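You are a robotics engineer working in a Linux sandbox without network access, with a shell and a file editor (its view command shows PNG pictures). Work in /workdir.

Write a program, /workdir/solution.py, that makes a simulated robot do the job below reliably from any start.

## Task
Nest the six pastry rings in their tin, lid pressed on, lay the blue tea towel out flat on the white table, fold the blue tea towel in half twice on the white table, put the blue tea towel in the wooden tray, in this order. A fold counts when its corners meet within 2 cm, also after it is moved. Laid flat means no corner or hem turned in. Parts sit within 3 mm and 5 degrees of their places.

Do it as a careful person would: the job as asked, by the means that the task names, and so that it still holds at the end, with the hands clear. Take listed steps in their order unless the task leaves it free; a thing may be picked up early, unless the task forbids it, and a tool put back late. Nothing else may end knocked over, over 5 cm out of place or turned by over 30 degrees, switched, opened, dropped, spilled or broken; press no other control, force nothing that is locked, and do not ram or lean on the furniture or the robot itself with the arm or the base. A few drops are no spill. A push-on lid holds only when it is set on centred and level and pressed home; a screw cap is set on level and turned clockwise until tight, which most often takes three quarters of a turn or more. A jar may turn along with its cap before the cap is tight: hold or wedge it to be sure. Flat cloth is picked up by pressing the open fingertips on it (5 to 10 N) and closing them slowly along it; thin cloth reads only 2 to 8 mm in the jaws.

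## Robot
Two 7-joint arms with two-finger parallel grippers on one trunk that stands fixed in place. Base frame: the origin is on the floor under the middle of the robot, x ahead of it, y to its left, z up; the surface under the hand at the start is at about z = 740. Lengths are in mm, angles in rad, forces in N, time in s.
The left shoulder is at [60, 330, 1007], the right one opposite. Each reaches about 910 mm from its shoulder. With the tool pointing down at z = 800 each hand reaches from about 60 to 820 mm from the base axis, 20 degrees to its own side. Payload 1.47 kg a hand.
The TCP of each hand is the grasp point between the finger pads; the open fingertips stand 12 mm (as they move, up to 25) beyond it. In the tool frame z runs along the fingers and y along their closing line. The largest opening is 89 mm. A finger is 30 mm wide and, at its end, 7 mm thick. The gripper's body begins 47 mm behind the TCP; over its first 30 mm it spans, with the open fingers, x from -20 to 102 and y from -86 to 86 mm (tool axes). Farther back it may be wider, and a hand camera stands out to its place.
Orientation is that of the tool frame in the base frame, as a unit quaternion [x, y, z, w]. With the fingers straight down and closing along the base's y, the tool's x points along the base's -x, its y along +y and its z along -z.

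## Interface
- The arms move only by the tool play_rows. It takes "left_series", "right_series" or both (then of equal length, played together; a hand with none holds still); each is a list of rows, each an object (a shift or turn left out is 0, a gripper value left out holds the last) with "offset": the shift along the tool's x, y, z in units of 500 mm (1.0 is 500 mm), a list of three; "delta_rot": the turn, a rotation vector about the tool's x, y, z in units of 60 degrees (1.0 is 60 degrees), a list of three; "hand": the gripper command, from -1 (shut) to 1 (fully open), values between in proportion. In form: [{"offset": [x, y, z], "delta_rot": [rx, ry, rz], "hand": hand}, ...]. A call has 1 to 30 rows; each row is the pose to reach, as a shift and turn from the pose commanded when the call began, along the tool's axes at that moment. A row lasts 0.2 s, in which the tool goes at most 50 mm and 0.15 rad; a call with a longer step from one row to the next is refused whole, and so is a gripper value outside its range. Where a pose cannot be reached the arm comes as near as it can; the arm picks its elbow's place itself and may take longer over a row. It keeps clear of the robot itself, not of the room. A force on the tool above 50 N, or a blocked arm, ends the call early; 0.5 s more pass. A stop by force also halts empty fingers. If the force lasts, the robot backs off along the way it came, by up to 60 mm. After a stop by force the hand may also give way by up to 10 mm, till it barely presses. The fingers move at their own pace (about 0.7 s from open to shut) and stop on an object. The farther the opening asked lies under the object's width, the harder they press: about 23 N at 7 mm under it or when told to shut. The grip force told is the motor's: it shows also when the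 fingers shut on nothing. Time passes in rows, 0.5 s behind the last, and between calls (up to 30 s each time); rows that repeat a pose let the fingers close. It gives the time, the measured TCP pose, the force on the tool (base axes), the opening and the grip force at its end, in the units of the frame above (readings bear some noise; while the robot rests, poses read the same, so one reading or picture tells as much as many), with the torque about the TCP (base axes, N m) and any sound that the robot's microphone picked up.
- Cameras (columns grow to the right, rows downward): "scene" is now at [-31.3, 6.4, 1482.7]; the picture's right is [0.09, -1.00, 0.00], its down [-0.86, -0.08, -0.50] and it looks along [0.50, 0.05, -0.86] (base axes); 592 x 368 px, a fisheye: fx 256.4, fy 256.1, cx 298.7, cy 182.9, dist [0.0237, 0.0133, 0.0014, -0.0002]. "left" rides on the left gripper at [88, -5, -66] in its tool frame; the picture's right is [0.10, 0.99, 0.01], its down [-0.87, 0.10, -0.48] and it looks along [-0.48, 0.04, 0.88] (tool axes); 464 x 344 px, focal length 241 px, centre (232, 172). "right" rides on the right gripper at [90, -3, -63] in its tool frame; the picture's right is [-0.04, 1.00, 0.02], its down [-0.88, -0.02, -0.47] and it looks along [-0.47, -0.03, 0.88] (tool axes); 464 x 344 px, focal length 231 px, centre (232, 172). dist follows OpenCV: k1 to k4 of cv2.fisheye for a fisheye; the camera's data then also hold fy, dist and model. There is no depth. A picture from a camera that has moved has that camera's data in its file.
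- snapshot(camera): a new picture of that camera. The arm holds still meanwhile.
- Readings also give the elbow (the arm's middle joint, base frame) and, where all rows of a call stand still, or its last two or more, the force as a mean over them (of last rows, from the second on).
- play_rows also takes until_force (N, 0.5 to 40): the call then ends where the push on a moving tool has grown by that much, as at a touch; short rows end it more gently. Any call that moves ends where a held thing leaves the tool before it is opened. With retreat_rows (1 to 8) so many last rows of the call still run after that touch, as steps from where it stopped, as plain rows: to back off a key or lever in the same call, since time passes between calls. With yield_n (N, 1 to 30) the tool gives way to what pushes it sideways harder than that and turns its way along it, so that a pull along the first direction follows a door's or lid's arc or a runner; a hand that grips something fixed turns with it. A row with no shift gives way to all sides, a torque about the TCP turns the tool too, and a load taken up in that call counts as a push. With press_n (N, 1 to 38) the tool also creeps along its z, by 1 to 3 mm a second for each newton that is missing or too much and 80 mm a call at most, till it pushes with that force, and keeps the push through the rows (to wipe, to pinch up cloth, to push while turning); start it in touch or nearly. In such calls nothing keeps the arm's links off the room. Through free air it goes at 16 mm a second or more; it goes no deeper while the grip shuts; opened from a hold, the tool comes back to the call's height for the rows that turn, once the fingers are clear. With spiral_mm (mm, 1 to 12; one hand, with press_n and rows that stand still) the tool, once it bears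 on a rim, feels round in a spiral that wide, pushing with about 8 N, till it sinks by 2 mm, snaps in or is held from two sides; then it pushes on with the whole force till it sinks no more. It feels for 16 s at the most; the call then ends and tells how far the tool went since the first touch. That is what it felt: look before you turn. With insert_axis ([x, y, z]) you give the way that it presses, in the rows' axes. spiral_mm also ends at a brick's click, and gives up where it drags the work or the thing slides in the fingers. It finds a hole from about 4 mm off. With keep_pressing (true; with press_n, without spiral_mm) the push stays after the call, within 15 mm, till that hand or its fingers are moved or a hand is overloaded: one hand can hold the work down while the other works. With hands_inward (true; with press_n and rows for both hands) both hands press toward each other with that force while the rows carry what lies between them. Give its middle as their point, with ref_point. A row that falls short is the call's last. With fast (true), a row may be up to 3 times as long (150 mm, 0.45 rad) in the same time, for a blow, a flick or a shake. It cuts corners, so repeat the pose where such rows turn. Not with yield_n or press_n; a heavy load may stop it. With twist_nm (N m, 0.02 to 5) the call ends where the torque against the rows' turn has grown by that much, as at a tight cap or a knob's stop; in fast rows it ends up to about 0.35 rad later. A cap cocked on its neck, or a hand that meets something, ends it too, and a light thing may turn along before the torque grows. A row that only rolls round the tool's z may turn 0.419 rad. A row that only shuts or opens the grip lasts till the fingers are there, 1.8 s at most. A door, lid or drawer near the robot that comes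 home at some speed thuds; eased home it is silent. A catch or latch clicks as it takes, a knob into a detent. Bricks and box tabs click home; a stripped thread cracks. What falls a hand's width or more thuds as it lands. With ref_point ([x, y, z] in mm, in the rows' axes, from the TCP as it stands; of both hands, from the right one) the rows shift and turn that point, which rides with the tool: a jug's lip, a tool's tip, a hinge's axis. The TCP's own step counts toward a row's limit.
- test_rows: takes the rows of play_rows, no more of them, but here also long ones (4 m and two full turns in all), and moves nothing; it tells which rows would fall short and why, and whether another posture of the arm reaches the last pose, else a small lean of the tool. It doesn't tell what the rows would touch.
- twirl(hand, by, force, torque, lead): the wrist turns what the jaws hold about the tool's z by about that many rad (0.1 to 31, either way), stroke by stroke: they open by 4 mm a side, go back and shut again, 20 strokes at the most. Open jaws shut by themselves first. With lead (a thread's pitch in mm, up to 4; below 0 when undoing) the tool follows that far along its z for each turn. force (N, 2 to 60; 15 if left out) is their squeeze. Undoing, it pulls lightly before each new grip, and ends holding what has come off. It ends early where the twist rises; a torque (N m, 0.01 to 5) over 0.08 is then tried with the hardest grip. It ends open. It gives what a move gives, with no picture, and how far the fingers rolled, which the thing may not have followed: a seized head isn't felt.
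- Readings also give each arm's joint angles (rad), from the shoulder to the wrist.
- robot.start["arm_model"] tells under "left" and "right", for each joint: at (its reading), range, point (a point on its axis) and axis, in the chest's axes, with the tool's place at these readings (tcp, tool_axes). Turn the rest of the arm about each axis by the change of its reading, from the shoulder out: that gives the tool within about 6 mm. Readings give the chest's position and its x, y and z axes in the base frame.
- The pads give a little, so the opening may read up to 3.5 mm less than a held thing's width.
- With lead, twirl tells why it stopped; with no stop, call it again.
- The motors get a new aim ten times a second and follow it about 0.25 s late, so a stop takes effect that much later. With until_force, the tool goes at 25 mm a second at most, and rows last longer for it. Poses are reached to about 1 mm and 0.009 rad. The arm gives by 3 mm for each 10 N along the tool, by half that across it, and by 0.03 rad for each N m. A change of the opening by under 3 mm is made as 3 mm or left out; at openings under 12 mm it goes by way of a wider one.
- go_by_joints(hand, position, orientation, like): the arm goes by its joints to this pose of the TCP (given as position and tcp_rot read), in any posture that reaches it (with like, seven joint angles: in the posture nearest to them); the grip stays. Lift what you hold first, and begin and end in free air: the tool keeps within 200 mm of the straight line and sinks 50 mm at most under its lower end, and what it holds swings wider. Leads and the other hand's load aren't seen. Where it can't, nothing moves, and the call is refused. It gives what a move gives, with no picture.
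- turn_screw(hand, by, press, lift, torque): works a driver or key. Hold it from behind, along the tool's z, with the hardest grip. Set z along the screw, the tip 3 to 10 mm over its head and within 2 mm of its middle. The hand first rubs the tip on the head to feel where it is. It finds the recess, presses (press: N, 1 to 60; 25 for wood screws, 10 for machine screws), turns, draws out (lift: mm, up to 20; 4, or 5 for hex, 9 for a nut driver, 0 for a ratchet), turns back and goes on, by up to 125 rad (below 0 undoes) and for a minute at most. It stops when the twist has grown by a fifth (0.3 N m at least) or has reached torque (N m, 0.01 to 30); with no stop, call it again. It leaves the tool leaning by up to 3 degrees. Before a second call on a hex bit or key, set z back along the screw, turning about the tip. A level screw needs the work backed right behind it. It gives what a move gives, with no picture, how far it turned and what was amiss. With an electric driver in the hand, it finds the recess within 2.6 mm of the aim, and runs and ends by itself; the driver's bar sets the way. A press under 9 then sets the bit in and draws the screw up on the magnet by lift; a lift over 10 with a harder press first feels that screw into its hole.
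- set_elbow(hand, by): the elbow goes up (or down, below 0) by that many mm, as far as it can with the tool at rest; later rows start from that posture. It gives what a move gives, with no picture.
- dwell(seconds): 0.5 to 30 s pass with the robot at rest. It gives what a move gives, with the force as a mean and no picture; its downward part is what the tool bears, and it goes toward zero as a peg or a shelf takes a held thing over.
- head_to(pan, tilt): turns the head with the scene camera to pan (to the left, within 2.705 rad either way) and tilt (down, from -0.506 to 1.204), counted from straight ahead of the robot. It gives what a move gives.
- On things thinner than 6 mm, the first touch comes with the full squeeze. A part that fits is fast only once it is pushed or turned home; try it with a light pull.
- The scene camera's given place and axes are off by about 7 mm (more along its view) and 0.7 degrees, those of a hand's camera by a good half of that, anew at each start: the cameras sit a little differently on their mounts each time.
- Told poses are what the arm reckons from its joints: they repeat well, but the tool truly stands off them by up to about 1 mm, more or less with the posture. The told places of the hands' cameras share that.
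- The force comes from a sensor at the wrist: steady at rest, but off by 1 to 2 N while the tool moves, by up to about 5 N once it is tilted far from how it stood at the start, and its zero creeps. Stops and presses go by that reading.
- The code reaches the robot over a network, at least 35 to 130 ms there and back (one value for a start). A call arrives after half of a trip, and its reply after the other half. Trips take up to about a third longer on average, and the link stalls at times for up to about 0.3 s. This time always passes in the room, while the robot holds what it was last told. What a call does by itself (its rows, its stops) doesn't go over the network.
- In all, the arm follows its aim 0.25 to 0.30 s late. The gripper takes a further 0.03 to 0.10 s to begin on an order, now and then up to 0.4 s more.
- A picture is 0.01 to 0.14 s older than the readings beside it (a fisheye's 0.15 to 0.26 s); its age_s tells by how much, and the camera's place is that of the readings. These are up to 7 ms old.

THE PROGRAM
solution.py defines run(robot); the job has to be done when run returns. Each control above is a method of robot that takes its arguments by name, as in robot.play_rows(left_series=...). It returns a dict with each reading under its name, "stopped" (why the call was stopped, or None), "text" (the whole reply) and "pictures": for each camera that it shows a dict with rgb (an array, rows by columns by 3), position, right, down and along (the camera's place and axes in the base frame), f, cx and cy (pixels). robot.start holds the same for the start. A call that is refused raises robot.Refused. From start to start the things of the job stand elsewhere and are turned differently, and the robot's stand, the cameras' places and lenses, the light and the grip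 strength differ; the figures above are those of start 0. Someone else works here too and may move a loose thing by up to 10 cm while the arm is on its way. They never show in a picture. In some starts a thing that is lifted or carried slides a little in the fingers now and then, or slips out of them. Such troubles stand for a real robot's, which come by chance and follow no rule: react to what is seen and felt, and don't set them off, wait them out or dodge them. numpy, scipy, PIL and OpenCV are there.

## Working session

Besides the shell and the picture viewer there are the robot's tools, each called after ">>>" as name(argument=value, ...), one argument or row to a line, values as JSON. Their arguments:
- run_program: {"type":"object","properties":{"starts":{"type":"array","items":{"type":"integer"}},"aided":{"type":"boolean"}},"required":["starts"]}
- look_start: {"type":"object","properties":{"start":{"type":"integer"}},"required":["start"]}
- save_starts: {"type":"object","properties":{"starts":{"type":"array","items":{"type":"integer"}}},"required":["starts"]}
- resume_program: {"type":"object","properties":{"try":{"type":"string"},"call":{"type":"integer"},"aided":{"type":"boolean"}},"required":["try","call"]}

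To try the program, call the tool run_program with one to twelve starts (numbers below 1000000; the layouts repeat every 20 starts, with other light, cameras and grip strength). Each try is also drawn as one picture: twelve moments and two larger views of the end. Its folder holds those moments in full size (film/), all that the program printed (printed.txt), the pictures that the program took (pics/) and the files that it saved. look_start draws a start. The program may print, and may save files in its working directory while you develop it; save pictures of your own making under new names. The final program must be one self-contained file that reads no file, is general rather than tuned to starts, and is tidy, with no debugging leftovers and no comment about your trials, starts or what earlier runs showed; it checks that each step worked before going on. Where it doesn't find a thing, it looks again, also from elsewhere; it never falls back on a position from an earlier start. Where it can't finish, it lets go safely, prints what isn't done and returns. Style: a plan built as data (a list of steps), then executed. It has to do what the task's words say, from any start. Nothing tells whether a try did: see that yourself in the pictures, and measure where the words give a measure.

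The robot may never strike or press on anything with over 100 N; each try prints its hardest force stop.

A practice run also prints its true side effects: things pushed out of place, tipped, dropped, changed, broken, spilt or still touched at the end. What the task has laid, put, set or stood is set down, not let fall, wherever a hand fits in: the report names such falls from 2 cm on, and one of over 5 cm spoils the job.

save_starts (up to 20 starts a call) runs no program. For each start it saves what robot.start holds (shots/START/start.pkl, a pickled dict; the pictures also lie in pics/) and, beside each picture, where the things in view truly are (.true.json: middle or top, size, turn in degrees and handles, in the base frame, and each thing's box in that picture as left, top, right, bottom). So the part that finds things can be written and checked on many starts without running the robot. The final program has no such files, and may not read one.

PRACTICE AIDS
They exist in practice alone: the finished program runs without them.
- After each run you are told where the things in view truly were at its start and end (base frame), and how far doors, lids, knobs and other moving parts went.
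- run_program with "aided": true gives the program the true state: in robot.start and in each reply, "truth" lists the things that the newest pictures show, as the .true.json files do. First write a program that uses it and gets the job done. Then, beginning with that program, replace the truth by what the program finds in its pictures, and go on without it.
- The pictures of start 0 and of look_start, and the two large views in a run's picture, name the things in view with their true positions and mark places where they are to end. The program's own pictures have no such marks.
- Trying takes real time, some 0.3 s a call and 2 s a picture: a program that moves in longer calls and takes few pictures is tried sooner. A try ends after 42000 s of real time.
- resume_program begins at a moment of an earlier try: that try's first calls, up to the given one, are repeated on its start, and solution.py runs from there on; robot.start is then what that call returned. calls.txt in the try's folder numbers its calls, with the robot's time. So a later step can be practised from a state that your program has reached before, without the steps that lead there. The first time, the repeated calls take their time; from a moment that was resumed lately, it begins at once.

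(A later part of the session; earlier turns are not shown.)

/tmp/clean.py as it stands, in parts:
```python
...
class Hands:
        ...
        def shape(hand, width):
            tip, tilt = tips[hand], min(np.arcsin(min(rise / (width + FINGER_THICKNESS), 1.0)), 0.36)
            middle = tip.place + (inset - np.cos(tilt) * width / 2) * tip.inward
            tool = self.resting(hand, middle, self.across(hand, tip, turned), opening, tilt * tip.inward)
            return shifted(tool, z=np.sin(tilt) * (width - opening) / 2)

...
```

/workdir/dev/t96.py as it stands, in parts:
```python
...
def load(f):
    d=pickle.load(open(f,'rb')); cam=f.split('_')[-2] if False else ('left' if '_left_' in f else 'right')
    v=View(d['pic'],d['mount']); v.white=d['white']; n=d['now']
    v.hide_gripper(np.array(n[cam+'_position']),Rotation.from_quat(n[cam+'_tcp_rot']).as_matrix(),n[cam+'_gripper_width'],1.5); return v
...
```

```bash
cd /workdir; grep -n "STEP\|STUCK\|< fit_sheet\|< sheet" runs/140_start235/log.txt | cut -c1-330 | sed -n 8,70p
```

```text
224:STEP press the lid on call 142 min 4
245:STEP lay the towel out flat call 157 min 4
380:< fit_sheet (array(793, 2), 0.10) -> Sheet([[312, -190], [771, -139], [733, 182], [273, 130]] blunt[4, 5, 10, 3] sides[462, 324, 462, 323] flaw9.7) TOWEL [[264, 130, 752], [304, -196, 749], [766, -143, 749], [727, 178, 749]] open 0.99
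381:< sheet (., 0, 30) -> (Sheet([[312, -190], [771, -139], [733, 182], [273, 130]] blunt[4, 5, 10, 3] sides[462, 324, 462, 323] flaw9.7), (., .)) TOWEL [[264, 130, 752], [304, -196, 749], [766, -143, 749], [727, 178, 749]] open 0.99
394:< fit_sheet (array(797, 2), 0.10) -> Sheet([[289, -193], [748, -142], [709, 182], [250, 128]] blunt[4, 5, 8, 3] sides[462, 327, 462, 323] flaw7.9) TOWEL [[240, 128, 752], [280, -201, 749], [746, -144, 749], [707, 179, 749]] open 1.0
395:< sheet (., 0, 30) -> (Sheet([[289, -193], [748, -142], [709, 182], [250, 128]] blunt[4, 5, 8, 3] sides[462, 327, 462, 323] flaw7.9), (., .)) TOWEL [[240, 128, 752], [280, -201, 749], [746, -144, 749], [707, 179, 749]] open 1.0
409:< fit_sheet (array(798, 2), 0.10) -> Sheet([[288, -192], [748, -143], [710, 181], [251, 127]] blunt[4, 3, 5, 2] sides[463, 327, 462, 322] flaw4.8) TOWEL [[241, 128, 752], [280, -203, 749], [747, -146, 749], [710, 181, 749]] open 1.0
410:< sheet (., 0, 16) -> (Sheet([[288, -192], [748, -143], [710, 181], [251, 127]] blunt[4, 3, 5, 2] sides[463, 327, 462, 322] flaw4.8), (., .)) TOWEL [[241, 128, 752], [280, -203, 749], [747, -146, 749], [710, 181, 749]] open 1.0
419:< fit_sheet (array(799, 2), 0.10) -> Sheet([[288, -193], [749, -143], [711, 182], [252, 127]] blunt[3, 4, 5, 3] sides[463, 327, 462, 322] flaw4.9) TOWEL [[243, 127, 752], [280, -204, 749], [747, -147, 749], [711, 181, 749]] open 1.0
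420:< sheet (., 0, 16) -> (Sheet([[288, -193], [749, -143], [711, 182], [252, 127]] blunt[3, 4, 5, 3] sides[463, 327, 462, 322] flaw4.9), (., .)) TOWEL [[243, 127, 752], [280, -204, 749], [747, -147, 749], [711, 181, 749]] open 1.0
430:< fit_sheet (array(799, 2), 0.10) -> Sheet([[288, -192], [749, -144], [713, 182], [253, 126]] blunt[3, 4, 5, 2] sides[463, 328, 462, 321] flaw4.9) TOWEL [[243, 127, 752], [280, -204, 749], [747, -148, 749], [713, 182, 749]] open 1.0
431:< sheet (., 0, 16) -> (Sheet([[288, -192], [749, -144], [713, 182], [253, 126]] blunt[3, 4, 5, 2] sides[463, 328, 462, 321] flaw4.9), (., .)) TOWEL [[243, 127, 752], [280, -204, 749], [747, -148, 749], [713, 182, 749]] open 1.0
458:< fit_sheet (array(803, 2), 0.10) -> Sheet([[290, -192], [749, -144], [713, 181], [250, 126]] blunt[2, 3, 5, 4] sides[461, 327, 466, 321] flaw5.0) TOWEL [[243, 127, 752], [280, -204, 749], [747, -148, 749], [713, 182, 749]] open 1.0
459:< sheet (., 0) -> (Sheet([[290, -192], [749, -144], [713, 181], [250, 126]] blunt[2, 3, 5, 4] sides[461, 327, 466, 321] flaw5.0), (., .)) TOWEL [[243, 127, 752], [280, -204, 749], [747, -148, 749], [713, 182, 749]] open 1.0
461:STEP fold the towel in half call 279 min 14
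465:< fit_sheet (array(801, 2), 0.10) -> Sheet([[288, -192], [749, -144], [713, 181], [253, 126]] blunt[2, 4, 5, 2] sides[463, 328, 463, 321] flaw5.6) TOWEL [[243, 127, 752], [280, -204, 749], [747, -148, 749], [713, 182, 749]] open 1.0
466:< sheet (., 0) -> (Sheet([[288, -192], [749, -144], [713, 181], [253, 126]] blunt[2, 4, 5, 2] sides[463, 328, 463, 321] flaw5.6), (., .)) TOWEL [[243, 127, 752], [280, -204, 749], [747, -148, 749], [713, 182, 749]] open 1.0
480:< fit_sheet (array(565, 2), 0.10) -> Sheet([[269, -185], [499, -161], [468, 160], [233, 137]] blunt[6, 1, 2, 4] sides[231, 323, 236, 325] flaw6.5) TOWEL [[235, 138, 755], [267, -193, 753], [268, -195, 753], [234, 137, 753]] open 0.51
481:< sheet (., 1) -> (Sheet([[269, -185], [499, -161], [468, 160], [236, 138]] blunt[6, 1, 2, 4] sides[231, 323, 232, 325] flaw6.5), (., .)) TOWEL [[235, 138, 755], [267, -193, 753], [268, -195, 753], [234, 137, 753]] open 0.51
482:STEP fold the towel in half again call 293 min 16
486:< fit_sheet (array(565, 2), 0.10) -> Sheet([[271, -186], [499, -159], [468, 160], [232, 138]] blunt[7, 1, 2, 4] sides[229, 321, 236, 326] flaw7.7) TOWEL [[235, 138, 755], [267, -193, 753], [268, -195, 753], [234, 137, 753]] open 0.51
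487:< sheet (., 1, 20) -> (Sheet([[271, -186], [499, -159], [468, 160], [236, 138]] blunt[7, 1, 2, 4] sides[229, 321, 232, 326] flaw7.7), (., .)) TOWEL [[235, 138, 755], [267, -193, 753], [268, -195, 753], [234, 137, 753]] open 0.51
498:< fit_sheet (array(542, 2), 0.10) -> Sheet([[265, -195], [471, -178], [442, 147], [234, 127]] blunt[1, 1, 2, 1] sides[206, 327, 209, 323] flaw5.2) TOWEL [[209, 124, 744], [242, -203, 737], [243, -206, 737], [209, 123, 742]] open 0.52
499:< sheet (., 1, 20) -> (Sheet([[239, -197], [471, -178], [442, 147], [210, 124]] blunt[1, 1, 2, 1] sides[232, 327, 232, 323] flaw5.2), (., .)) TOWEL [[209, 124, 744], [242, -203, 737], [243, -206, 737], [209, 123, 742]] open 0.52
558:< fit_sheet (array(387, 2), 0.10) -> Sheet([[363, -136], [529, -106], [481, 116], [317, 76]] blunt[6, 3, 3, 6] sides[168, 228, 168, 217] flaw6.0) TOWEL [[372, -139, 758], [375, -141, 750], [367, -138, 750], [369, -137, 757]] open 0.26
559:STUCK the towel does not lie squarely folded
577:< fit_sheet (array(391, 2), 0.10) -> Sheet([[367, -134], [530, -107], [481, 116], [317, 75]] blunt[3, 4, 3, 6] sides[165, 229, 169, 216] flaw7.0) TOWEL [[372, -139, 758], [375, -141, 750], [367, -138, 750], [369, -137, 757]] open 0.26
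578:STUCK the towel does not lie squarely folded
582:< fit_sheet (array(392, 2), 0.10) -> Sheet([[367, -134], [530, -109], [480, 115], [316, 77]] blunt[3, 6, 3, 7] sides[165, 230, 168, 217] flaw7.5) TOWEL [[372, -139, 758], [375, -141, 750], [367, -138, 750], [369, -137, 757]] open 0.26
583:STUCK the towel does not lie squarely folded
587:< fit_sheet (array(387, 2), 0.10) -> Sheet([[366, -137], [531, -109], [478, 115], [317, 76]] blunt[6, 6, 3, 7] sides[167, 231, 166, 219] flaw7.3) TOWEL [[372, -139, 758], [375, -141, 750], [367, -138, 750], [369, -137, 757]] open 0.26
588:STUCK the towel does not lie flat
589:STEP lay the towel out flat call 356 min 21
804:< fit_sheet (array(786, 2), 0.10) -> Sheet([[315, -174], [775, -128], [744, 188], [277, 152]] blunt[13, 4, 27, 8] sides[463, 318, 468, 329] flaw27.3) TOWEL [[776, -130, 749], [718, 160, 757], [278, 154, 749], [316, -173, 749]] open 0.98
805:< sheet (., 0, 30) -> (Sheet([[315, -174], [775, -128], [744, 188], [277, 152]] blunt[13, 4, 27, 8] sides[463, 318, 468, 329] flaw27.3), (., .)) TOWEL [[776, -130, 749], [718, 160, 757], [278, 154, 749], [316, -173, 749]] open 0.98
818:< fit_sheet (array(794, 2), 0.10) -> Sheet([[295, -175], [759, -132], [722, 190], [256, 148]] blunt[11, 7, 27, 8] sides[466, 325, 468, 325] flaw27.0) TOWEL [[763, -129, 749], [700, 160, 757], [257, 151, 749], [294, -176, 749]] open 0.98
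819:< sheet (., 0, 30) -> (Sheet([[295, -175], [759, -132], [722, 190], [256, 148]] blunt[11, 7, 27, 8] sides[466, 325, 468, 325] flaw27.0), (., .)) TOWEL [[763, -129, 749], [700, 160, 757], [257, 151, 749], [294, -176, 749]] open 0.98
834:< fit_sheet (array(790, 2), 0.10) -> Sheet([[293, -178], [758, -133], [722, 190], [257, 148]] blunt[12, 6, 26, 7] sides[467, 326, 467, 328] flaw26.0) TOWEL [[762, -130, 749], [699, 161, 756], [258, 151, 749], [292, -179, 749]] open 0.99
835:STUCK the towel does not lie flat
851:< fit_sheet (array(792, 2), 0.10) -> Sheet([[292, -178], [759, -133], [722, 191], [258, 148]] blunt[11, 6, 26, 7] sides[468, 326, 465, 328] flaw26.1) TOWEL [[762, -130, 749], [699, 161, 756], [258, 151, 749], [292, -179, 749]] open 0.99
852:STUCK the towel does not lie flat
853:STEP lay the towel out flat call 498 min 35
949:< fit_sheet (array(798, 2), 0.10) -> Sheet([[300, -178], [757, -132], [725, 187], [270, 148]] blunt[4, 2, 0, 15] sides[459, 321, 455, 328] flaw14.8) TOWEL [[290, -180, 752], [288, 128, 758], [724, 187, 764], [755, -131, 761]] open 0.98
950:< sheet (., 0, 30) -> (Sheet([[300, -178], [757, -132], [725, 187], [270, 148]] blunt[4, 2, 0, 15] sides[459, 321, 455, 328] flaw14.8), (., .)) TOWEL [[290, -180, 752], [288, 128, 758], [724, 187, 764], [755, -131, 761]] open 0.98
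963:< fit_sheet (array(800, 2), 0.10) -> Sheet([[276, -179], [737, -136], [708, 189], [250, 146]] blunt[4, 1, 3, 16] sides[462, 327, 460, 326] flaw15.8) TOWEL [[268, -181, 752], [273, 126, 754], [707, 189, 757], [735, -135, 761]] open 0.99
964:< sheet (., 0, 30) -> (Sheet([[276, -179], [737, -136], [708, 189], [250, 146]] blunt[4, 1, 3, 16] sides[462, 327, 460, 326] flaw15.8), (., .)) TOWEL [[268, -181, 752], [273, 126, 754], [707, 189, 757], [735, -135, 761]] open 0.99
979:< fit_sheet (array(806, 2), 0.10) -> Sheet([[278, -178], [736, -137], [710, 188], [246, 145]] blunt[4, 1, 3, 13] sides[459, 327, 465, 326] flaw12.8) TOWEL [[268, -182, 752], [265, 131, 760], [708, 189, 757], [735, -136, 760]] open 0.99
980:< sheet (., 0, 16) -> (Sheet([[278, -178], [736, -137], [710, 188], [246, 145]] blunt[4, 1, 3, 13] sides[459, 327, 465, 326] flaw12.8), (., .)) TOWEL [[268, -182, 752], [265, 131, 760], [708, 189, 757], [735, -136, 760]] open 0.99
989:< fit_sheet (array(803, 2), 0.10) -> Sheet([[278, -178], [735, -137], [711, 189], [251, 145]] blunt[5, 2, 3, 9] sides[459, 327, 462, 325] flaw9.4) TOWEL [[269, -182, 751], [267, 130, 760], [709, 190, 757], [735, -136, 760]] open 0.99
990:< sheet (., 0, 16) -> (Sheet([[278, -178], [735, -137], [711, 189], [251, 145]] blunt[5, 2, 3, 9] sides[459, 327, 462, 325] flaw9.4), (., .)) TOWEL [[269, -182, 751], [267, 130, 760], [709, 190, 757], [735, -136, 760]] open 0.99
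995:< fit_sheet (array(804, 2), 0.10) -> Sheet([[278, -179], [736, -137], [711, 189], [251, 145]] blunt[4, 2, 3, 10] sides[459, 327, 462, 326] flaw9.9) TOWEL [[269, -182, 751], [267, 130, 760], [709, 190, 757], [735, -136, 760]] open 0.99
996:< sheet (., 0, 16) -> (Sheet([[278, -179], [736, -137], [711, 189], [251, 145]] blunt[4, 2, 3, 10] sides[459, 327, 462, 326] flaw9.9), (., .)) TOWEL [[269, -182, 751], [267, 130, 760], [709, 190, 757], [735, -136, 760]] open 0.99
1060:< fit_sheet (array(795, 2), 0.10) -> Sheet([[280, -171], [741, -131], [715, 195], [257, 154]] blunt[4, 3, 7, 11] sides[462, 328, 459, 326] flaw10.8) TOWEL [[271, -173, 752], [257, 147, 762], [710, 193, 756], [742, -129, 751]] open 0.99
1061:< sheet (., 0) -> (Sheet([[280, -171], [741, -131], [715, 195], [257, 154]] blunt[4, 3, 7, 11] sides[462, 328, 459, 326] flaw10.8), (., .)) TOWEL [[271, -173, 752], [257, 147, 762], [710, 193, 756], [742, -129, 751]] open 0.99
1063:STEP fold the towel in half call 626 min 43
1067:< fit_sheet (array(795, 2), 0.10) -> Sheet([[280, -171], [741, -131], [715, 195], [257, 154]] blunt[4, 3, 8, 11] sides[462, 327, 459, 326] flaw10.9) TOWEL [[271, -173, 752], [257, 147, 762], [710, 193, 756], [742, -129, 751]] open 0.99
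1068:< sheet (., 0) -> (Sheet([[280, -171], [741, -131], [715, 195], [257, 154]] blunt[4, 3, 8, 11] sides[462, 327, 459, 326] flaw10.9), (., .)) TOWEL [[271, -173, 752], [257, 147, 762], [710, 193, 756], [742, -129, 751]] open 0.99
1082:< fit_sheet (array(568, 2), 0.10) -> Sheet([[270, -188], [498, -162], [466, 163], [233, 139]] blunt[6, 1, 3, 13] sides[229, 327, 234, 330] flaw13.2) TOWEL [[266, -190, 755], [244, 133, 766], [234, 143, 749], [264, -188, 749]] open 0.51
1083:< sheet (., 1) -> (Sheet([[270, -188], [498, -162], [466, 163], [234, 139]] blunt[6, 1, 3, 13] sides[229, 327, 232, 330] flaw13.2), (., .)) TOWEL [[266, -190, 755], [244, 133, 766], [234, 143, 749], [264, -188, 749]] open 0.51
1084:STEP fold the towel in half again call 640 min 45
1088:< fit_sheet (array(568, 2), 0.10) -> Sheet([[269, -188], [498, -163], [466, 162], [233, 139]] blunt[7, 2, 2, 13] sides[230, 328, 233, 329] flaw13.0) TOWEL [[266, -190, 755], [244, 133, 766], [234, 143, 749], [264, -188, 749]] open 0.51
1089:< sheet (., 1, 20) -> (Sheet([[269, -188], [498, -163], [466, 162], [234, 139]] blunt[7, 2, 2, 13] sides[230, 328, 232, 329] flaw13.0), (., .)) TOWEL [[266, -190, 755], [244, 133, 766], [234, 143, 749], [264, -188, 749]] open 0.51
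1100:< fit_sheet (array(544, 2), 0.10) -> Sheet([[265, -198], [472, -178], [442, 151], [234, 128]] blunt[0, 1, 3, 1] sides[207, 332, 209, 328] flaw4.2) TOWEL [[241, -201, 742], [218, 119, 765], [220, 130, 734], [245, -197, 734]] open 0.52
```

```bash
cd /workdir && cat src/34_cloth.py; grep -n "STEP\|STUCK\|< fit_sheet\|< sheet\|< end_corn" runs/140_start323/log.txt | cut -c1-330 | sed -n 8,50p
```

```text
# ---------------------------------------------------------------- the towel in pictures


@dataclass
class Tip:
    """A place where the towel's outline comes to a point."""
    place: np.ndarray
    inward: np.ndarray
    angle: float

    @property
    def square(self):
        return abs(self.angle - np.pi / 2) < 0.4


@dataclass
class Sheet:
    """A four-sided outline: its corners, counter-clockwise from the near right one, how blunt they are, and its worst flaw."""
    corners: np.ndarray
    blunt: np.ndarray
    flaw: float

    @property
    def sides(self):
        return np.linalg.norm(self.corners - np.roll(self.corners, -1, axis=0), axis=1)

    @property
    def frame(self):
        return Frame(self.corners.mean(axis=0), bearing([-1, 1, 1, -1] @ self.corners))

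    def tip(self, index):
        corner = self.corners[index]
        return Tip(corner, unit(unit(self.corners[index - 1] - corner) + unit(self.corners[index - 3] - corner)), np.pi / 2)

    def measures(self, length, width, slack):
        """Whether it is a clean rectangle of this length ahead and this width across."""
        return self.flaw < slack + 5 and np.abs(self.sides - [length, width] * 2).max() < slack


def grown(mask, by, grid):
    return ndimage.distance_transform_edt(~mask) * grid.cell <= by


def dye_map(views, points):
    """How blue these points look in the nearest pictures, and which of them any picture shows."""
    dye, seen = 0.0, 0.0
    for view in views:
        red, blue = view.tints()
        values, in_view = view.sample(points, (blue - red) * (blue > -0.12) * (view.rgb[..., 0] < 240))
        weight = in_view / np.linalg.norm(points - view.position, axis=-1) ** 8
        dye, seen = dye + values * weight, seen + weight
    return dye / (seen + 1e-60), seen > 0


def blue_squares(dye, grid):
    """The largest group of the towel's squares."""
    squares = dye > max(0.3, 0.55 * np.percentile(dye, 99.8))
    squares = ndimage.binary_opening(squares, iterations=int(np.ceil(1.4 / grid.cell)))
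    return squares & largest_patch(grown(squares, 15, grid))


def towel_mask(views, grid, z, table):
    """The cells of the table that the towel covers: its blue squares and the pale stripes beside them."""
    dye, seen = dye_map(views, at(grid.xy, z))
    seen &= table.local(grid.xy)[..., 0] > 0
    squares = blue_squares(dye * seen, grid)
    if squares.sum() * grid.cell ** 2 < 600:
        raise Stuck("the towel is not in sight")
    near = grown(squares, 16, grid) & seen
    around = grown(near, 25, grid) & ~near & seen
    total, weight = (cv2.GaussianBlur(around * layer, (0, 0), 12 / grid.cell) for layer in (dye.clip(-0.04, 0.16), 1.0))
    mask = near & (dye > 0.075 + total / (weight + 1e-4))
    return largest_patch(ndimage.binary_fill_holes(~grown(~grown(mask, 14, grid), 14, grid)))


def hanging_dye(view, top, sideways, grid):
    """How blue an upright plane looks; the grid runs sideways and down from a point."""
    return dye_map([view], top + grid.xy @ [at(sideways, 0), (0, 0, -1)])[0]


def outline(mask, grid):
    """Points along a patch's border, 2 mm apart."""
    contours, _ = cv2.findContours(mask.astype(np.uint8), cv2.RETR_EXTERNAL, cv2.CHAIN_APPROX_NONE)
    points = ndimage.gaussian_filter1d(grid.place(max(contours, key=len)[:, 0, ::-1]), 1.5, axis=0, mode="wrap")
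    points = np.vstack([points, points[:1]])
    run = np.r_[0, np.cumsum(np.linalg.norm(np.diff(points, axis=0), axis=1))]
    return np.stack([np.interp(np.arange(0, run[-1], 2.0), run, axis) for axis in points.T], axis=-1)


def tip_at(border, index, within=13.0):
    """The tip at a point of the border; where straight edges meet this near to it, it is their crossing."""
    sides = [border[(index + way * np.arange(8, 36)) % len(border)] for way in (1, -1)]
    middles = [side.mean(axis=0) for side in sides]
    ways = [unit(np.linspace(-1, 1, len(side)) @ side) for side in sides]
    angle = float(np.arccos(np.clip(ways[0] @ ways[1], -1, 1)))
    runs = np.linalg.lstsq(np.transpose([ways[0], -ways[1]]), middles[1] - middles[0], rcond=None)[0]
    crossing = middles[0] + runs[0] * ways[0]
    if abs(angle - np.pi / 2) < 0.35 and distance(crossing, border[index]) < within:
        return Tip(crossing, unit(ways[0] + ways[1]), angle)
    return Tip(border[index], unit(np.mean(middles, axis=0) - border[index]), angle)


def find_tips(border):
    """The border's outward points."""
    chord = np.roll(border, -15, axis=0) - np.roll(border, 15, axis=0)
    out = border - np.roll(border, 15, axis=0)
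    sense = np.sign(cv2.contourArea(border.astype(np.float32), oriented=True))
    bulge = sense * (out[:, 0] * chord[:, 1] - out[:, 1] * chord[:, 0]) / (np.linalg.norm(chord, axis=1) + 1e-9)
    peaks = (bulge > 10) & (bulge == ndimage.maximum_filter1d(bulge, 25, mode="wrap"))
    return [tip_at(border, index) for index in np.flatnonzero(peaks)]


def farthest_tip(border, direction, within=13.0):
    return tip_at(border, int(np.argmax(border @ direction)), within)


def corner_toward(border, direction):
    """The corner that lies farthest in a direction; of a turned-in one, the middle of its fold."""
    tip, reach = farthest_tip(border, direction), border @ unit(direction)
    return tip if tip.square else Tip(border[reach > reach.max() - 10].mean(axis=0), -unit(direction), tip.angle)


def tip_profile(border, tip):
    """How far the border reaches beyond a tip's place, and how much it lacks there of a right angle's point."""
    out, across = Frame(tip.place, bearing(-tip.inward)).local(border).T
    return out.max(), np.ptp(across[out > out.max() - 6]) / 2 - 6


def corner_likeness(views, tip, z):
    """How well the outline and the squares at a tip match those of an open corner, up to 1."""
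    grid = Grid.around(tip.place, 90, 1.5)
    dye, _ = dye_map(views, at(grid.xy, z))
    patch = Grid((-18, -18), (54, 54), 3.0).xy.reshape(-1, 2)
    patch = patch[patch.sum(axis=1) < 75]
    bands = [np.where((patch * TOWEL_ROWS / TOWEL_LENGTH + start) % 1 < STRIPE, 0.3, 1.0) * (patch > 0) for start in (0, STRIPE)]
    models = [first[:, 0] * second[:, 1] for first in bands for second in bands]
    places = Grid.around(tip.place, 12, 3.0).xy.reshape(-1, 1, 2)
    seen = np.vstack([grid.sample(dye, Frame(places, bearing(tip.inward) - np.pi / 4 + swing).place(patch))
                      for swing in np.linspace(-0.5, 0.5, 9)])
    return float(np.nan_to_num(1 - cdist(models, seen, "correlation")).max())


def edge_middles(views, corners, z):
    """The middles of the flat towel's left and right edges, counted off on its rows of squares."""
    starts, ways = corners[[3, 0]], corners[[2, 1]] - corners[[3, 0]]
    run = (np.arange(20 * TOWEL_ROWS) + 0.5) / (20 * TOWEL_ROWS)
    dye, _ = dye_map(views, at(np.linspace(*(starts[:, None] + run[:, None] * ways[:, None]), 64), z))
    first_square = (1 - STRIPE) / 2 * np.sign(dye[:, 1:5].mean() - dye[:, -5:-1].mean())
    wave = np.exp(2j * np.pi * (TOWEL_ROWS * run - first_square)) * (np.abs(run - 0.5) < 2 / TOWEL_ROWS)
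    ahead = np.angle([strip.mean(axis=0) @ wave for strip in (dye[2:10], dye[-10:-2])]) / (2 * np.pi * TOWEL_ROWS)
    return starts + (0.5 + ahead[:, None]) * ways


def fit_sheet(border, yaw):
    """The four straight sides that fit a border, as seen looking along this yaw."""
    turned = yaw + wrap(np.radians(cv2.minAreaRect(border.astype(np.float32))[2]) - yaw, np.pi / 2)
    normals, offsets = [], []
    for outward in turned + np.pi / 2 * np.arange(-2, 2):
        side = Frame(np.zeros(2), outward)
        out, along = side.local(border).T
        fitted = chosen = (out > out.max() - 45) & (np.abs(along - along.mean()) < 0.44 * np.ptp(along))
        if chosen.sum() < 10:
            raise Stuck("the towel does not have four sides")
        for _ in range(4):
            slope, offset = np.polyfit(along[fitted], out[fitted], 1)
            off = np.abs(out - slope * along - offset)
            fitted = chosen & (off <= np.percentile(off[chosen], 75))
        normals.append(side.place((1.0, -slope)))
        offsets.append(offset)
    corners = np.array([np.linalg.solve([normals[i], normals[i - 3]], [offsets[i], offsets[i - 3]]) for i in range(4)])
    off = np.abs(border @ np.transpose(normals) - offsets).min(axis=1)
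    blunt = np.linalg.norm(border - corners[:, None], axis=-1).min(axis=1)
    return Sheet(corners, blunt, float(max(off.max(), blunt.max())))


247:STEP nest the very small ring call 155 min 4
268:STEP nest the smallest ring call 168 min 5
289:STEP press the lid on call 181 min 5
309:STEP lay the towel out flat call 195 min 6
417:STUCK the corners of the towel's end do not lie open
428:< fit_sheet (array(506, 2), 0.09) -> Sheet([[349, -264], [597, -215], [548, 31], [323, 48]] blunt[9, 5, 4, 37] sides[253, 251, 225, 314] flaw36.9) TOWEL [[431, 0, 791], [450, -218, 771], [593, -220, 737], [489, 14, 737]] open 0.41
429:STUCK the towel does not lie flat
430:STEP lay the towel out flat call 259 min 13
559:< end_corners (., 1) -> {left:Tip([568.2, 114.0] to-125 a1.54), right:Tip([592.1, -213.4] to129 a1.92)} TOWEL [[571, 114, 737], [590, -194, 753], [434, -260, 753], [403, 29, 741]] open 0.54
586:< fit_sheet (array(793, 2), 0.09) -> Sheet([[387, -311], [842, -232], [798, 88], [334, 16]] blunt[3, 13, 4, 10] sides[462, 323, 469, 332] flaw12.8) TOWEL [[800, 88, 737], [838, -226, 754], [387, -311, 745], [339, 12, 737]] open 0.99
587:< sheet (., 0, 30) -> (Sheet([[387, -311], [842, -232], [798, 88], [334, 16]] blunt[3, 13, 4, 10] sides[462, 323, 469, 332] flaw12.8), (., .)) TOWEL [[800, 88, 737], [838, -226, 754], [387, -311, 745], [339, 12, 737]] open 0.99
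600:< fit_sheet (array(796, 2), 0.09) -> Sheet([[366, -315], [823, -236], [780, 86], [315, 14]] blunt[2, 12, 6, 9] sides[463, 325, 470, 333] flaw12.2) TOWEL [[781, 84, 737], [818, -231, 756], [365, -315, 744], [317, 9, 737]] open 0.99
601:< sheet (., 0, 30) -> (Sheet([[366, -315], [823, -236], [780, 86], [315, 14]] blunt[2, 12, 6, 9] sides[463, 325, 470, 333] flaw12.2), (., .)) TOWEL [[781, 84, 737], [818, -231, 756], [365, -315, 744], [317, 9, 737]] open 0.99
615:< fit_sheet (array(797, 2), 0.09) -> Sheet([[371, -318], [829, -240], [784, 81], [319, 12]] blunt[2, 20, 6, 8] sides[464, 325, 470, 334] flaw19.7) TOWEL [[783, 82, 737], [825, -238, 740], [372, -319, 744], [322, 9, 737]] open 0.99
616:< sheet (., 0, 16) -> (Sheet([[371, -318], [829, -240], [784, 81], [319, 12]] blunt[2, 20, 6, 8] sides[464, 325, 470, 334] flaw19.7), (., .)) TOWEL [[783, 82, 737], [825, -238, 740], [372, -319, 744], [322, 9, 737]] open 0.99
621:< fit_sheet (array(797, 2), 0.09) -> Sheet([[372, -318], [830, -240], [784, 81], [319, 12]] blunt[1, 20, 5, 7] sides[464, 325, 469, 334] flaw20.3) TOWEL [[783, 82, 737], [825, -238, 740], [372, -319, 744], [322, 9, 737]] open 0.99
622:< sheet (., 0, 16) -> (Sheet([[372, -318], [830, -240], [784, 81], [319, 12]] blunt[1, 20, 5, 7] sides[464, 325, 469, 334] flaw20.3), (., .)) TOWEL [[783, 82, 737], [825, -238, 740], [372, -319, 744], [322, 9, 737]] open 0.99
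650:< fit_sheet (array(797, 2), 0.09) -> Sheet([[372, -318], [829, -240], [784, 81], [319, 12]] blunt[2, 20, 5, 8] sides[464, 325, 470, 334] flaw19.7) TOWEL [[783, 82, 737], [825, -238, 740], [372, -319, 744], [322, 9, 737]] open 0.99
651:STUCK the towel does not lie flat
663:< fit_sheet (array(797, 2), 0.09) -> Sheet([[371, -318], [829, -241], [784, 81], [320, 12]] blunt[1, 20, 6, 8] sides[464, 326, 469, 334] flaw20.1) TOWEL [[783, 82, 737], [825, -238, 740], [372, -319, 744], [322, 9, 737]] open 0.99
664:STUCK the towel does not lie flat
665:STEP lay the towel out flat call 383 min 22
669:< end_corners (., -1) -> {left:Tip([322.5, 12.7] to-38 a1.63), right:Tip([370.9, -319.4] to55 a1.54)} TOWEL [[783, 82, 737], [825, -238, 740], [372, -319, 744], [322, 9, 737]] open 0.99
688:< end_corners (., 1) -> {left:Tip([607.9, 81.7] to-131 a1.51), right:Tip([624.9, -243.7] to138 a1.74)} TOWEL [[606, 79, 737], [625, -238, 755], [401, -274, 740], [376, 58, 742]] open 0.57
709:< end_corners (., 1) -> {left:Tip([604.1, 50.4] to-134 a1.62), right:Tip([616.3, -276.1] to138 a1.64)} TOWEL [[394, 56, 742], [448, -259, 751], [614, -282, 737], [600, 45, 752]] open 0.56
734:< fit_sheet (array(800, 2), 0.09) -> Sheet([[366, -286], [834, -228], [799, 90], [334, 48]] blunt[15, 4, 3, 3] sides[472, 321, 467, 336] flaw15.1) TOWEL [[332, 47, 744], [366, -278, 737], [828, -237, 737], [794, 83, 755]] open 0.99
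735:< sheet (., 0, 30) -> (Sheet([[366, -286], [834, -228], [799, 90], [334, 48]] blunt[15, 4, 3, 3] sides[472, 321, 467, 336] flaw15.1), (., .)) TOWEL [[332, 47, 744], [366, -278, 737], [828, -237, 737], [794, 83, 755]] open 0.99
748:< fit_sheet (array(804, 2), 0.09) -> Sheet([[346, -289], [814, -233], [779, 89], [308, 44]] blunt[9, 4, 5, 6] sides[471, 324, 472, 336] flaw8.9) TOWEL [[310, 45, 744], [344, -285, 737], [809, -239, 737], [774, 81, 756]] open 0.99
749:< sheet (., 0, 30) -> (Sheet([[346, -289], [814, -233], [779, 89], [308, 44]] blunt[9, 4, 5, 6] sides[471, 324, 472, 336] flaw8.9), (., .)) TOWEL [[310, 45, 744], [344, -285, 737], [809, -239, 737], [774, 81, 756]] open 0.99
763:< fit_sheet (array(809, 2), 0.09) -> Sheet([[344, -289], [816, -233], [778, 89], [313, 45]] blunt[9, 4, 2, 4] sides[474, 324, 466, 337] flaw8.7) TOWEL [[311, 46, 743], [343, -285, 737], [811, -240, 737], [778, 82, 753]] open 0.99
764:< sheet (., 0, 16) -> (Sheet([[344, -289], [816, -233], [778, 89], [313, 45]] blunt[9, 4, 2, 4] sides[474, 324, 466, 337] flaw8.7), (., .)) TOWEL [[311, 46, 743], [343, -285, 737], [811, -240, 737], [778, 82, 753]] open 0.99
773:< fit_sheet (array(808, 2), 0.09) -> Sheet([[345, -289], [815, -233], [779, 90], [314, 46]] blunt[11, 4, 1, 3] sides[473, 325, 467, 336] flaw11.3) TOWEL [[313, 47, 743], [344, -285, 737], [811, -240, 737], [780, 84, 753]] open 1.0
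774:< sheet (., 0, 16) -> (Sheet([[345, -289], [815, -233], [779, 90], [314, 46]] blunt[11, 4, 1, 3] sides[473, 325, 467, 336] flaw11.3), (., .)) TOWEL [[313, 47, 743], [344, -285, 737], [811, -240, 737], [780, 84, 753]] open 1.0
779:< fit_sheet (array(809, 2), 0.09) -> Sheet([[344, -288], [816, -234], [779, 90], [315, 46]] blunt[8, 5, 2, 2] sides[474, 327, 466, 335] flaw8.1) TOWEL [[313, 47, 743], [344, -285, 737], [811, -240, 737], [780, 84, 753]] open 1.0
780:< sheet (., 0, 16) -> (Sheet([[344, -288], [816, -234], [779, 90], [315, 46]] blunt[8, 5, 2, 2] sides[474, 327, 466, 335] flaw8.1), (., .)) TOWEL [[313, 47, 743], [344, -285, 737], [811, -240, 737], [780, 84, 753]] open 1.0
819:< fit_sheet (array(803, 2), 0.09) -> Sheet([[352, -283], [820, -229], [786, 93], [317, 50]] blunt[14, 4, 6, 5] sides[471, 325, 471, 335] flaw13.7) TOWEL [[318, 51, 743], [349, -280, 737], [816, -237, 737], [786, 86, 744]] open 1.0
820:< sheet (., 0) -> (Sheet([[352, -283], [820, -229], [786, 93], [317, 50]] blunt[14, 4, 6, 5] sides[471, 325, 471, 335] flaw13.7), (., .)) TOWEL [[318, 51, 743], [349, -280, 737], [816, -237, 737], [786, 86, 744]] open 1.0
822:STEP fold the towel in half call 479 min 28
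826:< fit_sheet (array(803, 2), 0.09) -> Sheet([[351, -282], [820, -230], [786, 93], [317, 50]] blunt[8, 4, 6, 6] sides[471, 325, 471, 335] flaw7.8) TOWEL [[318, 51, 743], [349, -280, 737], [816, -237, 737], [786, 86, 744]] open 1.0
827:< sheet (., 0) -> (Sheet([[351, -282], [820, -230], [786, 93], [317, 50]] blunt[8, 4, 6, 6] sides[471, 325, 471, 335] flaw7.8), (., .)) TOWEL [[318, 51, 743], [349, -280, 737], [816, -237, 737], [786, 86, 744]] open 1.0
841:< fit_sheet (array(566, 2), 0.09) -> Sheet([[323, -281], [558, -255], [528, 72], [294, 58]] blunt[8, 1, 16, 4] sides[236, 329, 234, 341] flaw15.9) TOWEL [[296, 57, 744], [323, -275, 741], [327, -280, 743], [296, 50, 738]] open 0.5
842:< sheet (., 1) -> (Sheet([[326, -281], [558, -255], [528, 72], [296, 58]] blunt[8, 1, 16, 4] sides[232, 329, 232, 341] flaw15.9), (., .)) TOWEL [[296, 57, 744], [323, -275, 741], [327, -280, 743], [296, 50, 738]] open 0.5
843:STEP fold the towel in half again call 493 min 29
```

```bash
cd /workdir && sed -n 548,560p runs/140_start235/log.txt | cut -c1-200; grep -n "< fit_sheet (array(3" runs/140_start*/log.txt | sed 's/.*start\([0-9]*\)\/log.txt:[0-9]*:/\1 /; s/< fit_sheet.*blunt/blunt/; s/TOWEL.*//' ; cat src/00_head.py
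```

```text
  #336 play 10 {'press_n': 7} t=582 real 15.2    ('r', [381.8, -102.8, 777.5], [-0.5, -0.7, 7.0], 18.7)
  #337 play 1  t=583 real 6.9    ('r', [382.2, -102.8, 778.7], [0.0, 0.7, -0.1], 49.9)
  #338 play 2  t=584 real 2.3    ('r', [378.9, -105.0, 820.9], [-0.1, 0.5, -0.4], 49.9)
< arch (., right, Tip([360.1, -133.5] to56 a1.57), 12, 48, 30, 5, 1.00) -> None (69.70, 49.90)
< settle (., Tip([373.3, -143.6] to56 a1.57), 5) -> None TOWEL [[372, -139, 758], [375, -141, 750], [367, -138, 750], [369, -137, 757]] open 0.26
< fold_again (.) -> None TOWEL [[372, -139, 758], [375, -141, 750], [367, -138, 750], [369, -137, 757]] open 0.26
  #339 play 22  t=590 real 3.0    ('l', [394.9, 123.2, 920.8], [0.0, -0.3, -0.7], 88.4) ('r', [420.1, -141.3, 921.0], [0.4, 0.5, -0.3], 88.9)
  #340 go_b 0 {'hand': 'right', 'position': [420.1, -141.3, 921.0]} t=591 real 0.9    ('r', [420.2, -141.5, 921.1], [-0.2, 0.8, 0.0], 88.9)
  #341 snap 91 left
  #342 snap 92 right
< fit_sheet (array(387, 2), 0.10) -> Sheet([[363, -136], [529, -106], [481, 116], [317, 76]] blunt[6, 3, 3, 6] sides[168, 228, 168, 217] flaw6.0) TOWEL [[372, -139, 758], [375, -141, 750], [367, -138,
STUCK the towel does not lie squarely folded
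  #343 play 12  t=594 real 1.9    ('l', [249.4, 480.4, 1080.5], [0.2, 0.0, -0.6], 88.4) ('r', [251.2, -479.4, 1083.9], [-0.2, 0.5, -0.3], 88.9)
224 blunt[9, 6, 5, 10] sides[172, 237, 169, 227] flaw10.1) 
224 blunt[9, 5, 5, 10] sides[172, 237, 169, 227] flaw9.8) 
224 blunt[1, 6, 4, 0] sides[141, 237, 134, 229] flaw6.1) 
229 blunt[12, 3, 5, 3] sides[169, 239, 167, 231] flaw11.6) 
229 blunt[11, 3, 4, 4] sides[169, 239, 167, 230] flaw11.4) 
229 blunt[3, 4, 4, 1] sides[142, 238, 133, 232] flaw4.5) 
229 blunt[3, 5, 3, 6] sides[239, 171, 227, 166] flaw5.9) 
233 blunt[9, 5, 3, 8] sides[174, 237, 169, 226] flaw9.2) 
233 blunt[9, 4, 3, 7] sides[174, 237, 169, 226] flaw8.7) 
233 blunt[3, 4, 4, 1] sides[141, 235, 134, 230] flaw4.3) 
235 blunt[6, 3, 3, 6] sides[168, 228, 168, 217] flaw6.0) 
235 blunt[3, 4, 3, 6] sides[165, 229, 169, 216] flaw7.0) 
235 blunt[3, 6, 3, 7] sides[165, 230, 168, 217] flaw7.5) 
235 blunt[6, 6, 3, 7] sides[167, 231, 166, 219] flaw7.3) 
235 blunt[36, 13, 3, 5] sides[164, 239, 158, 253] flaw36.2) 
235 blunt[40, 13, 3, 6] sides[166, 239, 159, 255] flaw39.9) 
235 blunt[39, 14, 3, 4] sides[168, 240, 156, 250] flaw39.3) 
235 blunt[38, 12, 4, 4] sides[170, 238, 152, 250] flaw38.5) 
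235 blunt[7, 3, 3, 8] sides[165, 228, 168, 220] flaw9.9) 
235 blunt[9, 4, 3, 7] sides[165, 229, 167, 220] flaw9.3) 
235 blunt[6, 7, 3, 7] sides[166, 233, 166, 216] flaw9.1) 
235 blunt[9, 5, 3, 10] sides[169, 229, 165, 221] flaw9.8) 
316 blunt[7, 5, 3, 8] sides[169, 240, 169, 223] flaw8.2) 
316 blunt[7, 4, 3, 8] sides[169, 240, 170, 223] flaw8.3) 
316 blunt[3, 7, 4, 1] sides[143, 239, 133, 228] flaw7.0) 
317 blunt[8, 6, 3, 8] sides[168, 240, 172, 226] flaw8.1) 
317 blunt[8, 5, 4, 7] sides[169, 240, 172, 224] flaw7.9) 
317 blunt[4, 5, 5, 2] sides[138, 237, 136, 230] flaw5.5) 
318 blunt[8, 5, 4, 7] sides[170, 241, 171, 224] flaw7.9) 
318 blunt[8, 4, 3, 6] sides[170, 240, 171, 225] flaw8.0) 
318 blunt[3, 5, 3, 0] sides[139, 238, 135, 230] flaw4.7) 
319 blunt[12, 5, 3, 7] sides[172, 238, 168, 226] flaw12.2) 
319 blunt[11, 5, 3, 7] sides[171, 238, 168, 225] flaw11.5) 
319 blunt[2, 7, 3, 1] sides[146, 239, 134, 228] flaw6.7) 
319 blunt[4, 1, 3, 13] sides[237, 160, 226, 168] flaw13.4) 
319 blunt[3, 1, 3, 13] sides[237, 165, 228, 173] flaw12.7) 
320 blunt[9, 10, 3, 12] sides[167, 236, 172, 228] flaw12.0) 
320 blunt[9, 10, 3, 12] sides[168, 235, 172, 228] flaw12.1) 
320 blunt[2, 10, 1, 3] sides[140, 234, 136, 228] flaw10.4) 
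320 blunt[1, 2, 6, 13] sides[236, 161, 226, 146] flaw13.0) 
320 blunt[1, 3, 7, 11] sides[237, 175, 230, 148] flaw11.1) 
321 blunt[12, 3, 5, 11] sides[168, 239, 171, 225] flaw11.9) 
321 blunt[12, 3, 4, 11] sides[168, 239, 170, 225] flaw11.7) 
321 blunt[0, 3, 3, 1] sides[139, 234, 133, 229] flaw3.4) 
322 blunt[9, 6, 3, 8] sides[171, 239, 165, 226] flaw8.7) 
322 blunt[9, 6, 3, 7] sides[171, 239, 166, 225] flaw8.6) 
322 blunt[4, 6, 3, 1] sides[144, 238, 133, 229] flaw6.5) 
322 blunt[2, 2, 4, 10] sides[235, 167, 227, 166] flaw9.9) 
323 blunt[10, 4, 3, 7] sides[168, 237, 168, 229] flaw10.4) 
323 blunt[12, 4, 4, 5] sides[174, 238, 167, 228] flaw12.4) 
323 blunt[1, 5, 2, 1] sides[135, 232, 139, 235] flaw5.7) 
"""Nest six pastry rings in their tin, close it, then spread, fold and put away a tea towel.

Lengths are in mm, angles in rad and forces in N; places are in the robot's base frame.
"""
from contextlib import suppress
from dataclasses import dataclass
from functools import cached_property, partial
from typing import Callable, Optional

import cv2
import numpy as np
from scipy import ndimage, optimize, signal
from scipy.spatial.distance import cdist
from scipy.spatial.transform import Rotation

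HANDS = ("left", "right")
SIDE = {"left": 1, "right": -1}
OTHER = {"left": "right", "right": "left"}
SHOULDER = {hand: np.array([60.0, 330.0 * SIDE[hand]]) for hand in HANDS}
EASY_REACH = 630.0  # from the shoulder, seen from above, with the tool pointing down
FULL_REACH = 690.0
LEAST_REACH = 215.0  # from either shoulder to a wrist
SHOULDER_Z = 1007.0
ARM_LENGTH = 636.0  # from the shoulder to the wrist's bend, a little short of straight
WRIST_CRANK = 76.0
WRIST_LENGTH = 247.0
WRIST_RANGE = 2.85
OPEN = 89.0
FINGER_WIDTH = 30.0
FINGER_THICKNESS = 7.0
ROUGH_TABLE_Z = 740.0

RING_NAMES = ("largest", "large", "medium", "small", "very small", "smallest")
RING_RADII = (29.5, 25.7, 21.9, 18.1, 14.3, 10.5)
RING_HEIGHT = 30.0
WALL = 1.8
TIN_RADIUS = 34.1
TIN_HEIGHT = 37.0
TIN_FLOOR = 4.0
LID_RADIUS = 37.0
LID_HEIGHT = 9.0
LID_SEAT = 30.0  # the height of the lid's lower edge on the closed tin
KNOB_RADIUS = 11.0
TRAY_SIZE = (300.0, 230.0)
TRAY_HEIGHT = 30.0
TRAY_FLOOR = 6.0
TRAY_WALL = 8.0
TOWEL_LENGTH = 470.0
TOWEL_WIDTH = 330.0
TOWEL_ROWS = 12  # of blue squares, each with a pale stripe on one side
STRIPE = 0.3  # the stripe's share of a row


class Stuck(Exception):
    """A step cannot be finished."""
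```

```bash
cd /workdir && python - <<'E'
import pickle,glob,numpy as np
from PIL import Image
ims=[]
for n in (91,92):
    p=pickle.load(open(glob.glob('runs/140_start235/snap_%03d_*'%n)[0],'rb')); ims.append(np.array(p['pic']['rgb']))
im=np.hstack(ims); Image.fromarray(im).resize((im.shape[1]*2,im.shape[0]*2),Image.LANCZOS).save('view/a235.png')
E
grep -n "STEP\|STUCK\|< fit_sheet" runs/140_start235/log.txt | cut -c1-260 | sed 's/< fit_sheet (array([0-9]*, 2), 0.10) -> //' | sed -n 48,120p
```

```text
1088:Sheet([[269, -188], [498, -163], [466, 162], [233, 139]] blunt[7, 2, 2, 13] sides[230, 328, 233, 329] flaw13.0) TOWEL [[266, -190, 755], [244, 133, 766], [234, 143, 749], [264, -188, 749]] open 0.51
1100:Sheet([[265, -198], [472, -178], [442, 151], [234, 128]] blunt[0, 1, 3, 1] sides[207, 332, 209, 328] flaw4.2) TOWEL [[241, -201, 742], [218, 119, 765], [220, 130, 734], [245, -197, 734]] open 0.52
1160:Sheet([[331, -165], [494, -146], [464, 91], [305, 86]] blunt[36, 13, 3, 5] sides[164, 239, 158, 253] flaw36.2) TOWEL [[372, -173, 749], [335, -123, 763], [341, -136, 749], [381, -168, 756]] open 0.27
1161:STUCK the towel does not lie squarely folded
1179:Sheet([[330, -166], [495, -146], [464, 91], [305, 87]] blunt[40, 13, 3, 6] sides[166, 239, 159, 255] flaw39.9) TOWEL [[372, -173, 749], [335, -123, 763], [341, -136, 749], [381, -168, 756]] open 0.27
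1180:STUCK the towel does not lie squarely folded
1184:Sheet([[326, -162], [494, -147], [464, 91], [307, 87]] blunt[39, 14, 3, 4] sides[168, 240, 156, 250] flaw39.3) TOWEL [[372, -173, 749], [335, -123, 763], [341, -136, 749], [381, -168, 756]] open 0.27
1185:STUCK the towel does not lie squarely folded
1189:Sheet([[322, -163], [492, -145], [463, 91], [311, 86]] blunt[38, 12, 4, 4] sides[170, 238, 152, 250] flaw38.5) TOWEL [[372, -173, 749], [335, -123, 763], [341, -136, 749], [381, -168, 756]] open 0.27
1190:STUCK the towel does not lie flat
1191:STEP lay the towel out flat call 703 min 50
1373:STUCK the corners of the towel's end do not lie open
1389:Sheet([[291, -141], [532, -179], [448, 136], [267, 118]] blunt[2, 91, 7, 7] sides[244, 326, 181, 261] flaw91.1) TOWEL [[361, 77, 755], [357, -135, 752], [509, -93, 749], [437, 63, 755]] open 0.35
1390:STUCK the towel does not lie flat
1391:STEP lay the towel out flat call 809 min 63
1570:Sheet([[306, -200], [764, -139], [730, 177], [265, 122]] blunt[3, 23, 1, 10] sides[462, 319, 468, 325] flaw23.1) TOWEL [[728, 177, 762], [749, -125, 760], [307, -205, 760], [271, 115, 758]] open 0.98
1584:Sheet([[283, -201], [747, -148], [711, 177], [243, 118]] blunt[1, 21, 5, 9] sides[466, 328, 472, 322] flaw21.4) TOWEL [[711, 176, 756], [732, -135, 760], [284, -208, 760], [250, 111, 758]] open 0.99
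1600:Sheet([[286, -201], [750, -150], [712, 176], [245, 118]] blunt[1, 23, 5, 7] sides[467, 329, 470, 322] flaw22.6) TOWEL [[713, 178, 751], [738, -143, 758], [285, -212, 758], [248, 113, 755]] open 1.0
1601:STUCK the towel does not lie flat
1618:Sheet([[285, -202], [749, -150], [713, 176], [245, 117]] blunt[1, 22, 6, 8] sides[466, 329, 471, 322] flaw22.2) TOWEL [[713, 178, 751], [738, -143, 758], [285, -212, 758], [248, 113, 755]] open 1.0
1619:STUCK the towel does not lie flat
1620:STEP lay the towel out flat call 928 min 72
1689:Sheet([[314, -181], [776, -134], [739, 186], [277, 141]] blunt[6, 7, 10, 4] sides[464, 323, 463, 325] flaw9.8) TOWEL [[267, 138, 749], [308, -181, 749], [772, -130, 749], [731, 181, 753]] open 1.0
1702:Sheet([[292, -182], [755, -138], [716, 186], [256, 139]] blunt[5, 8, 10, 3] sides[464, 327, 462, 324] flaw9.7) TOWEL [[245, 136, 749], [287, -187, 749], [752, -133, 749], [709, 180, 753]] open 1.0
1718:Sheet([[292, -184], [754, -138], [720, 188], [260, 139]] blunt[4, 6, 3, 3] sides[463, 329, 462, 325] flaw6.2) TOWEL [[249, 138, 749], [287, -189, 749], [752, -137, 749], [719, 188, 752]] open 1.0
1724:Sheet([[293, -183], [754, -138], [721, 188], [260, 139]] blunt[3, 6, 4, 3] sides[463, 329, 463, 323] flaw5.9) TOWEL [[249, 138, 749], [287, -189, 749], [752, -137, 749], [719, 188, 752]] open 1.0
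1762:Sheet([[293, -188], [752, -140], [715, 186], [253, 131]] blunt[6, 6, 4, 4] sides[460, 328, 465, 323] flaw6.4) TOWEL [[243, 130, 749], [287, -194, 749], [750, -138, 749], [714, 185, 752]] open 1.0
1765:STEP fold the towel in half call 1018 min 79
1769:Sheet([[292, -189], [752, -139], [715, 185], [253, 131]] blunt[7, 6, 4, 4] sides[462, 327, 464, 323] flaw6.6) TOWEL [[243, 130, 749], [287, -194, 749], [750, -138, 749], [714, 185, 752]] open 1.0
1784:Sheet([[266, -186], [498, -165], [468, 159], [233, 139]] blunt[9, 3, 2, 4] sides[233, 327, 235, 327] flaw9.2) TOWEL [[234, 138, 754], [267, -189, 753], [266, -191, 752], [233, 137, 753]] open 0.5
1786:STEP fold the towel in half again call 1032 min 80
1790:Sheet([[265, -187], [497, -164], [469, 159], [233, 139]] blunt[10, 2, 2, 4] sides[233, 325, 236, 328] flaw10.4) TOWEL [[234, 138, 754], [267, -189, 753], [266, -191, 752], [233, 137, 753]] open 0.5
1802:Sheet([[265, -196], [471, -176], [441, 149], [234, 128]] blunt[1, 2, 2, 1] sides[206, 327, 208, 326] flaw3.6) TOWEL [[209, 124, 741], [244, -201, 739], [245, -202, 739], [208, 123, 739]] open 0.51
1868:Sheet([[359, -135], [522, -113], [485, 112], [320, 81]] blunt[7, 3, 3, 8] sides[165, 228, 168, 220] flaw9.9) TOWEL [[364, -139, 757], [367, -138, 749], [364, -136, 749], [362, -138, 755]] open 0.26
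1869:STUCK the towel does not lie squarely folded
1887:Sheet([[358, -137], [522, -113], [485, 112], [320, 80]] blunt[9, 4, 3, 7] sides[165, 229, 167, 220] flaw9.3) TOWEL [[364, -139, 757], [367, -138, 749], [364, -136, 749], [362, -138, 755]] open 0.26
1888:STUCK the towel does not lie squarely folded
1892:Sheet([[357, -131], [523, -118], [484, 111], [321, 81]] blunt[6, 7, 3, 7] sides[166, 233, 166, 216] flaw9.1) TOWEL [[364, -139, 757], [367, -138, 749], [364, -136, 749], [362, -138, 755]] open 0.26
1893:STUCK the towel does not lie squarely folded
1897:Sheet([[354, -136], [523, -114], [484, 111], [321, 82]] blunt[9, 5, 3, 10] sides[169, 229, 165, 221] flaw9.8) TOWEL [[364, -139, 757], [367, -138, 749], [364, -136, 749], [362, -138, 755]] open 0.26
1898:STUCK the towel does not lie flat
```

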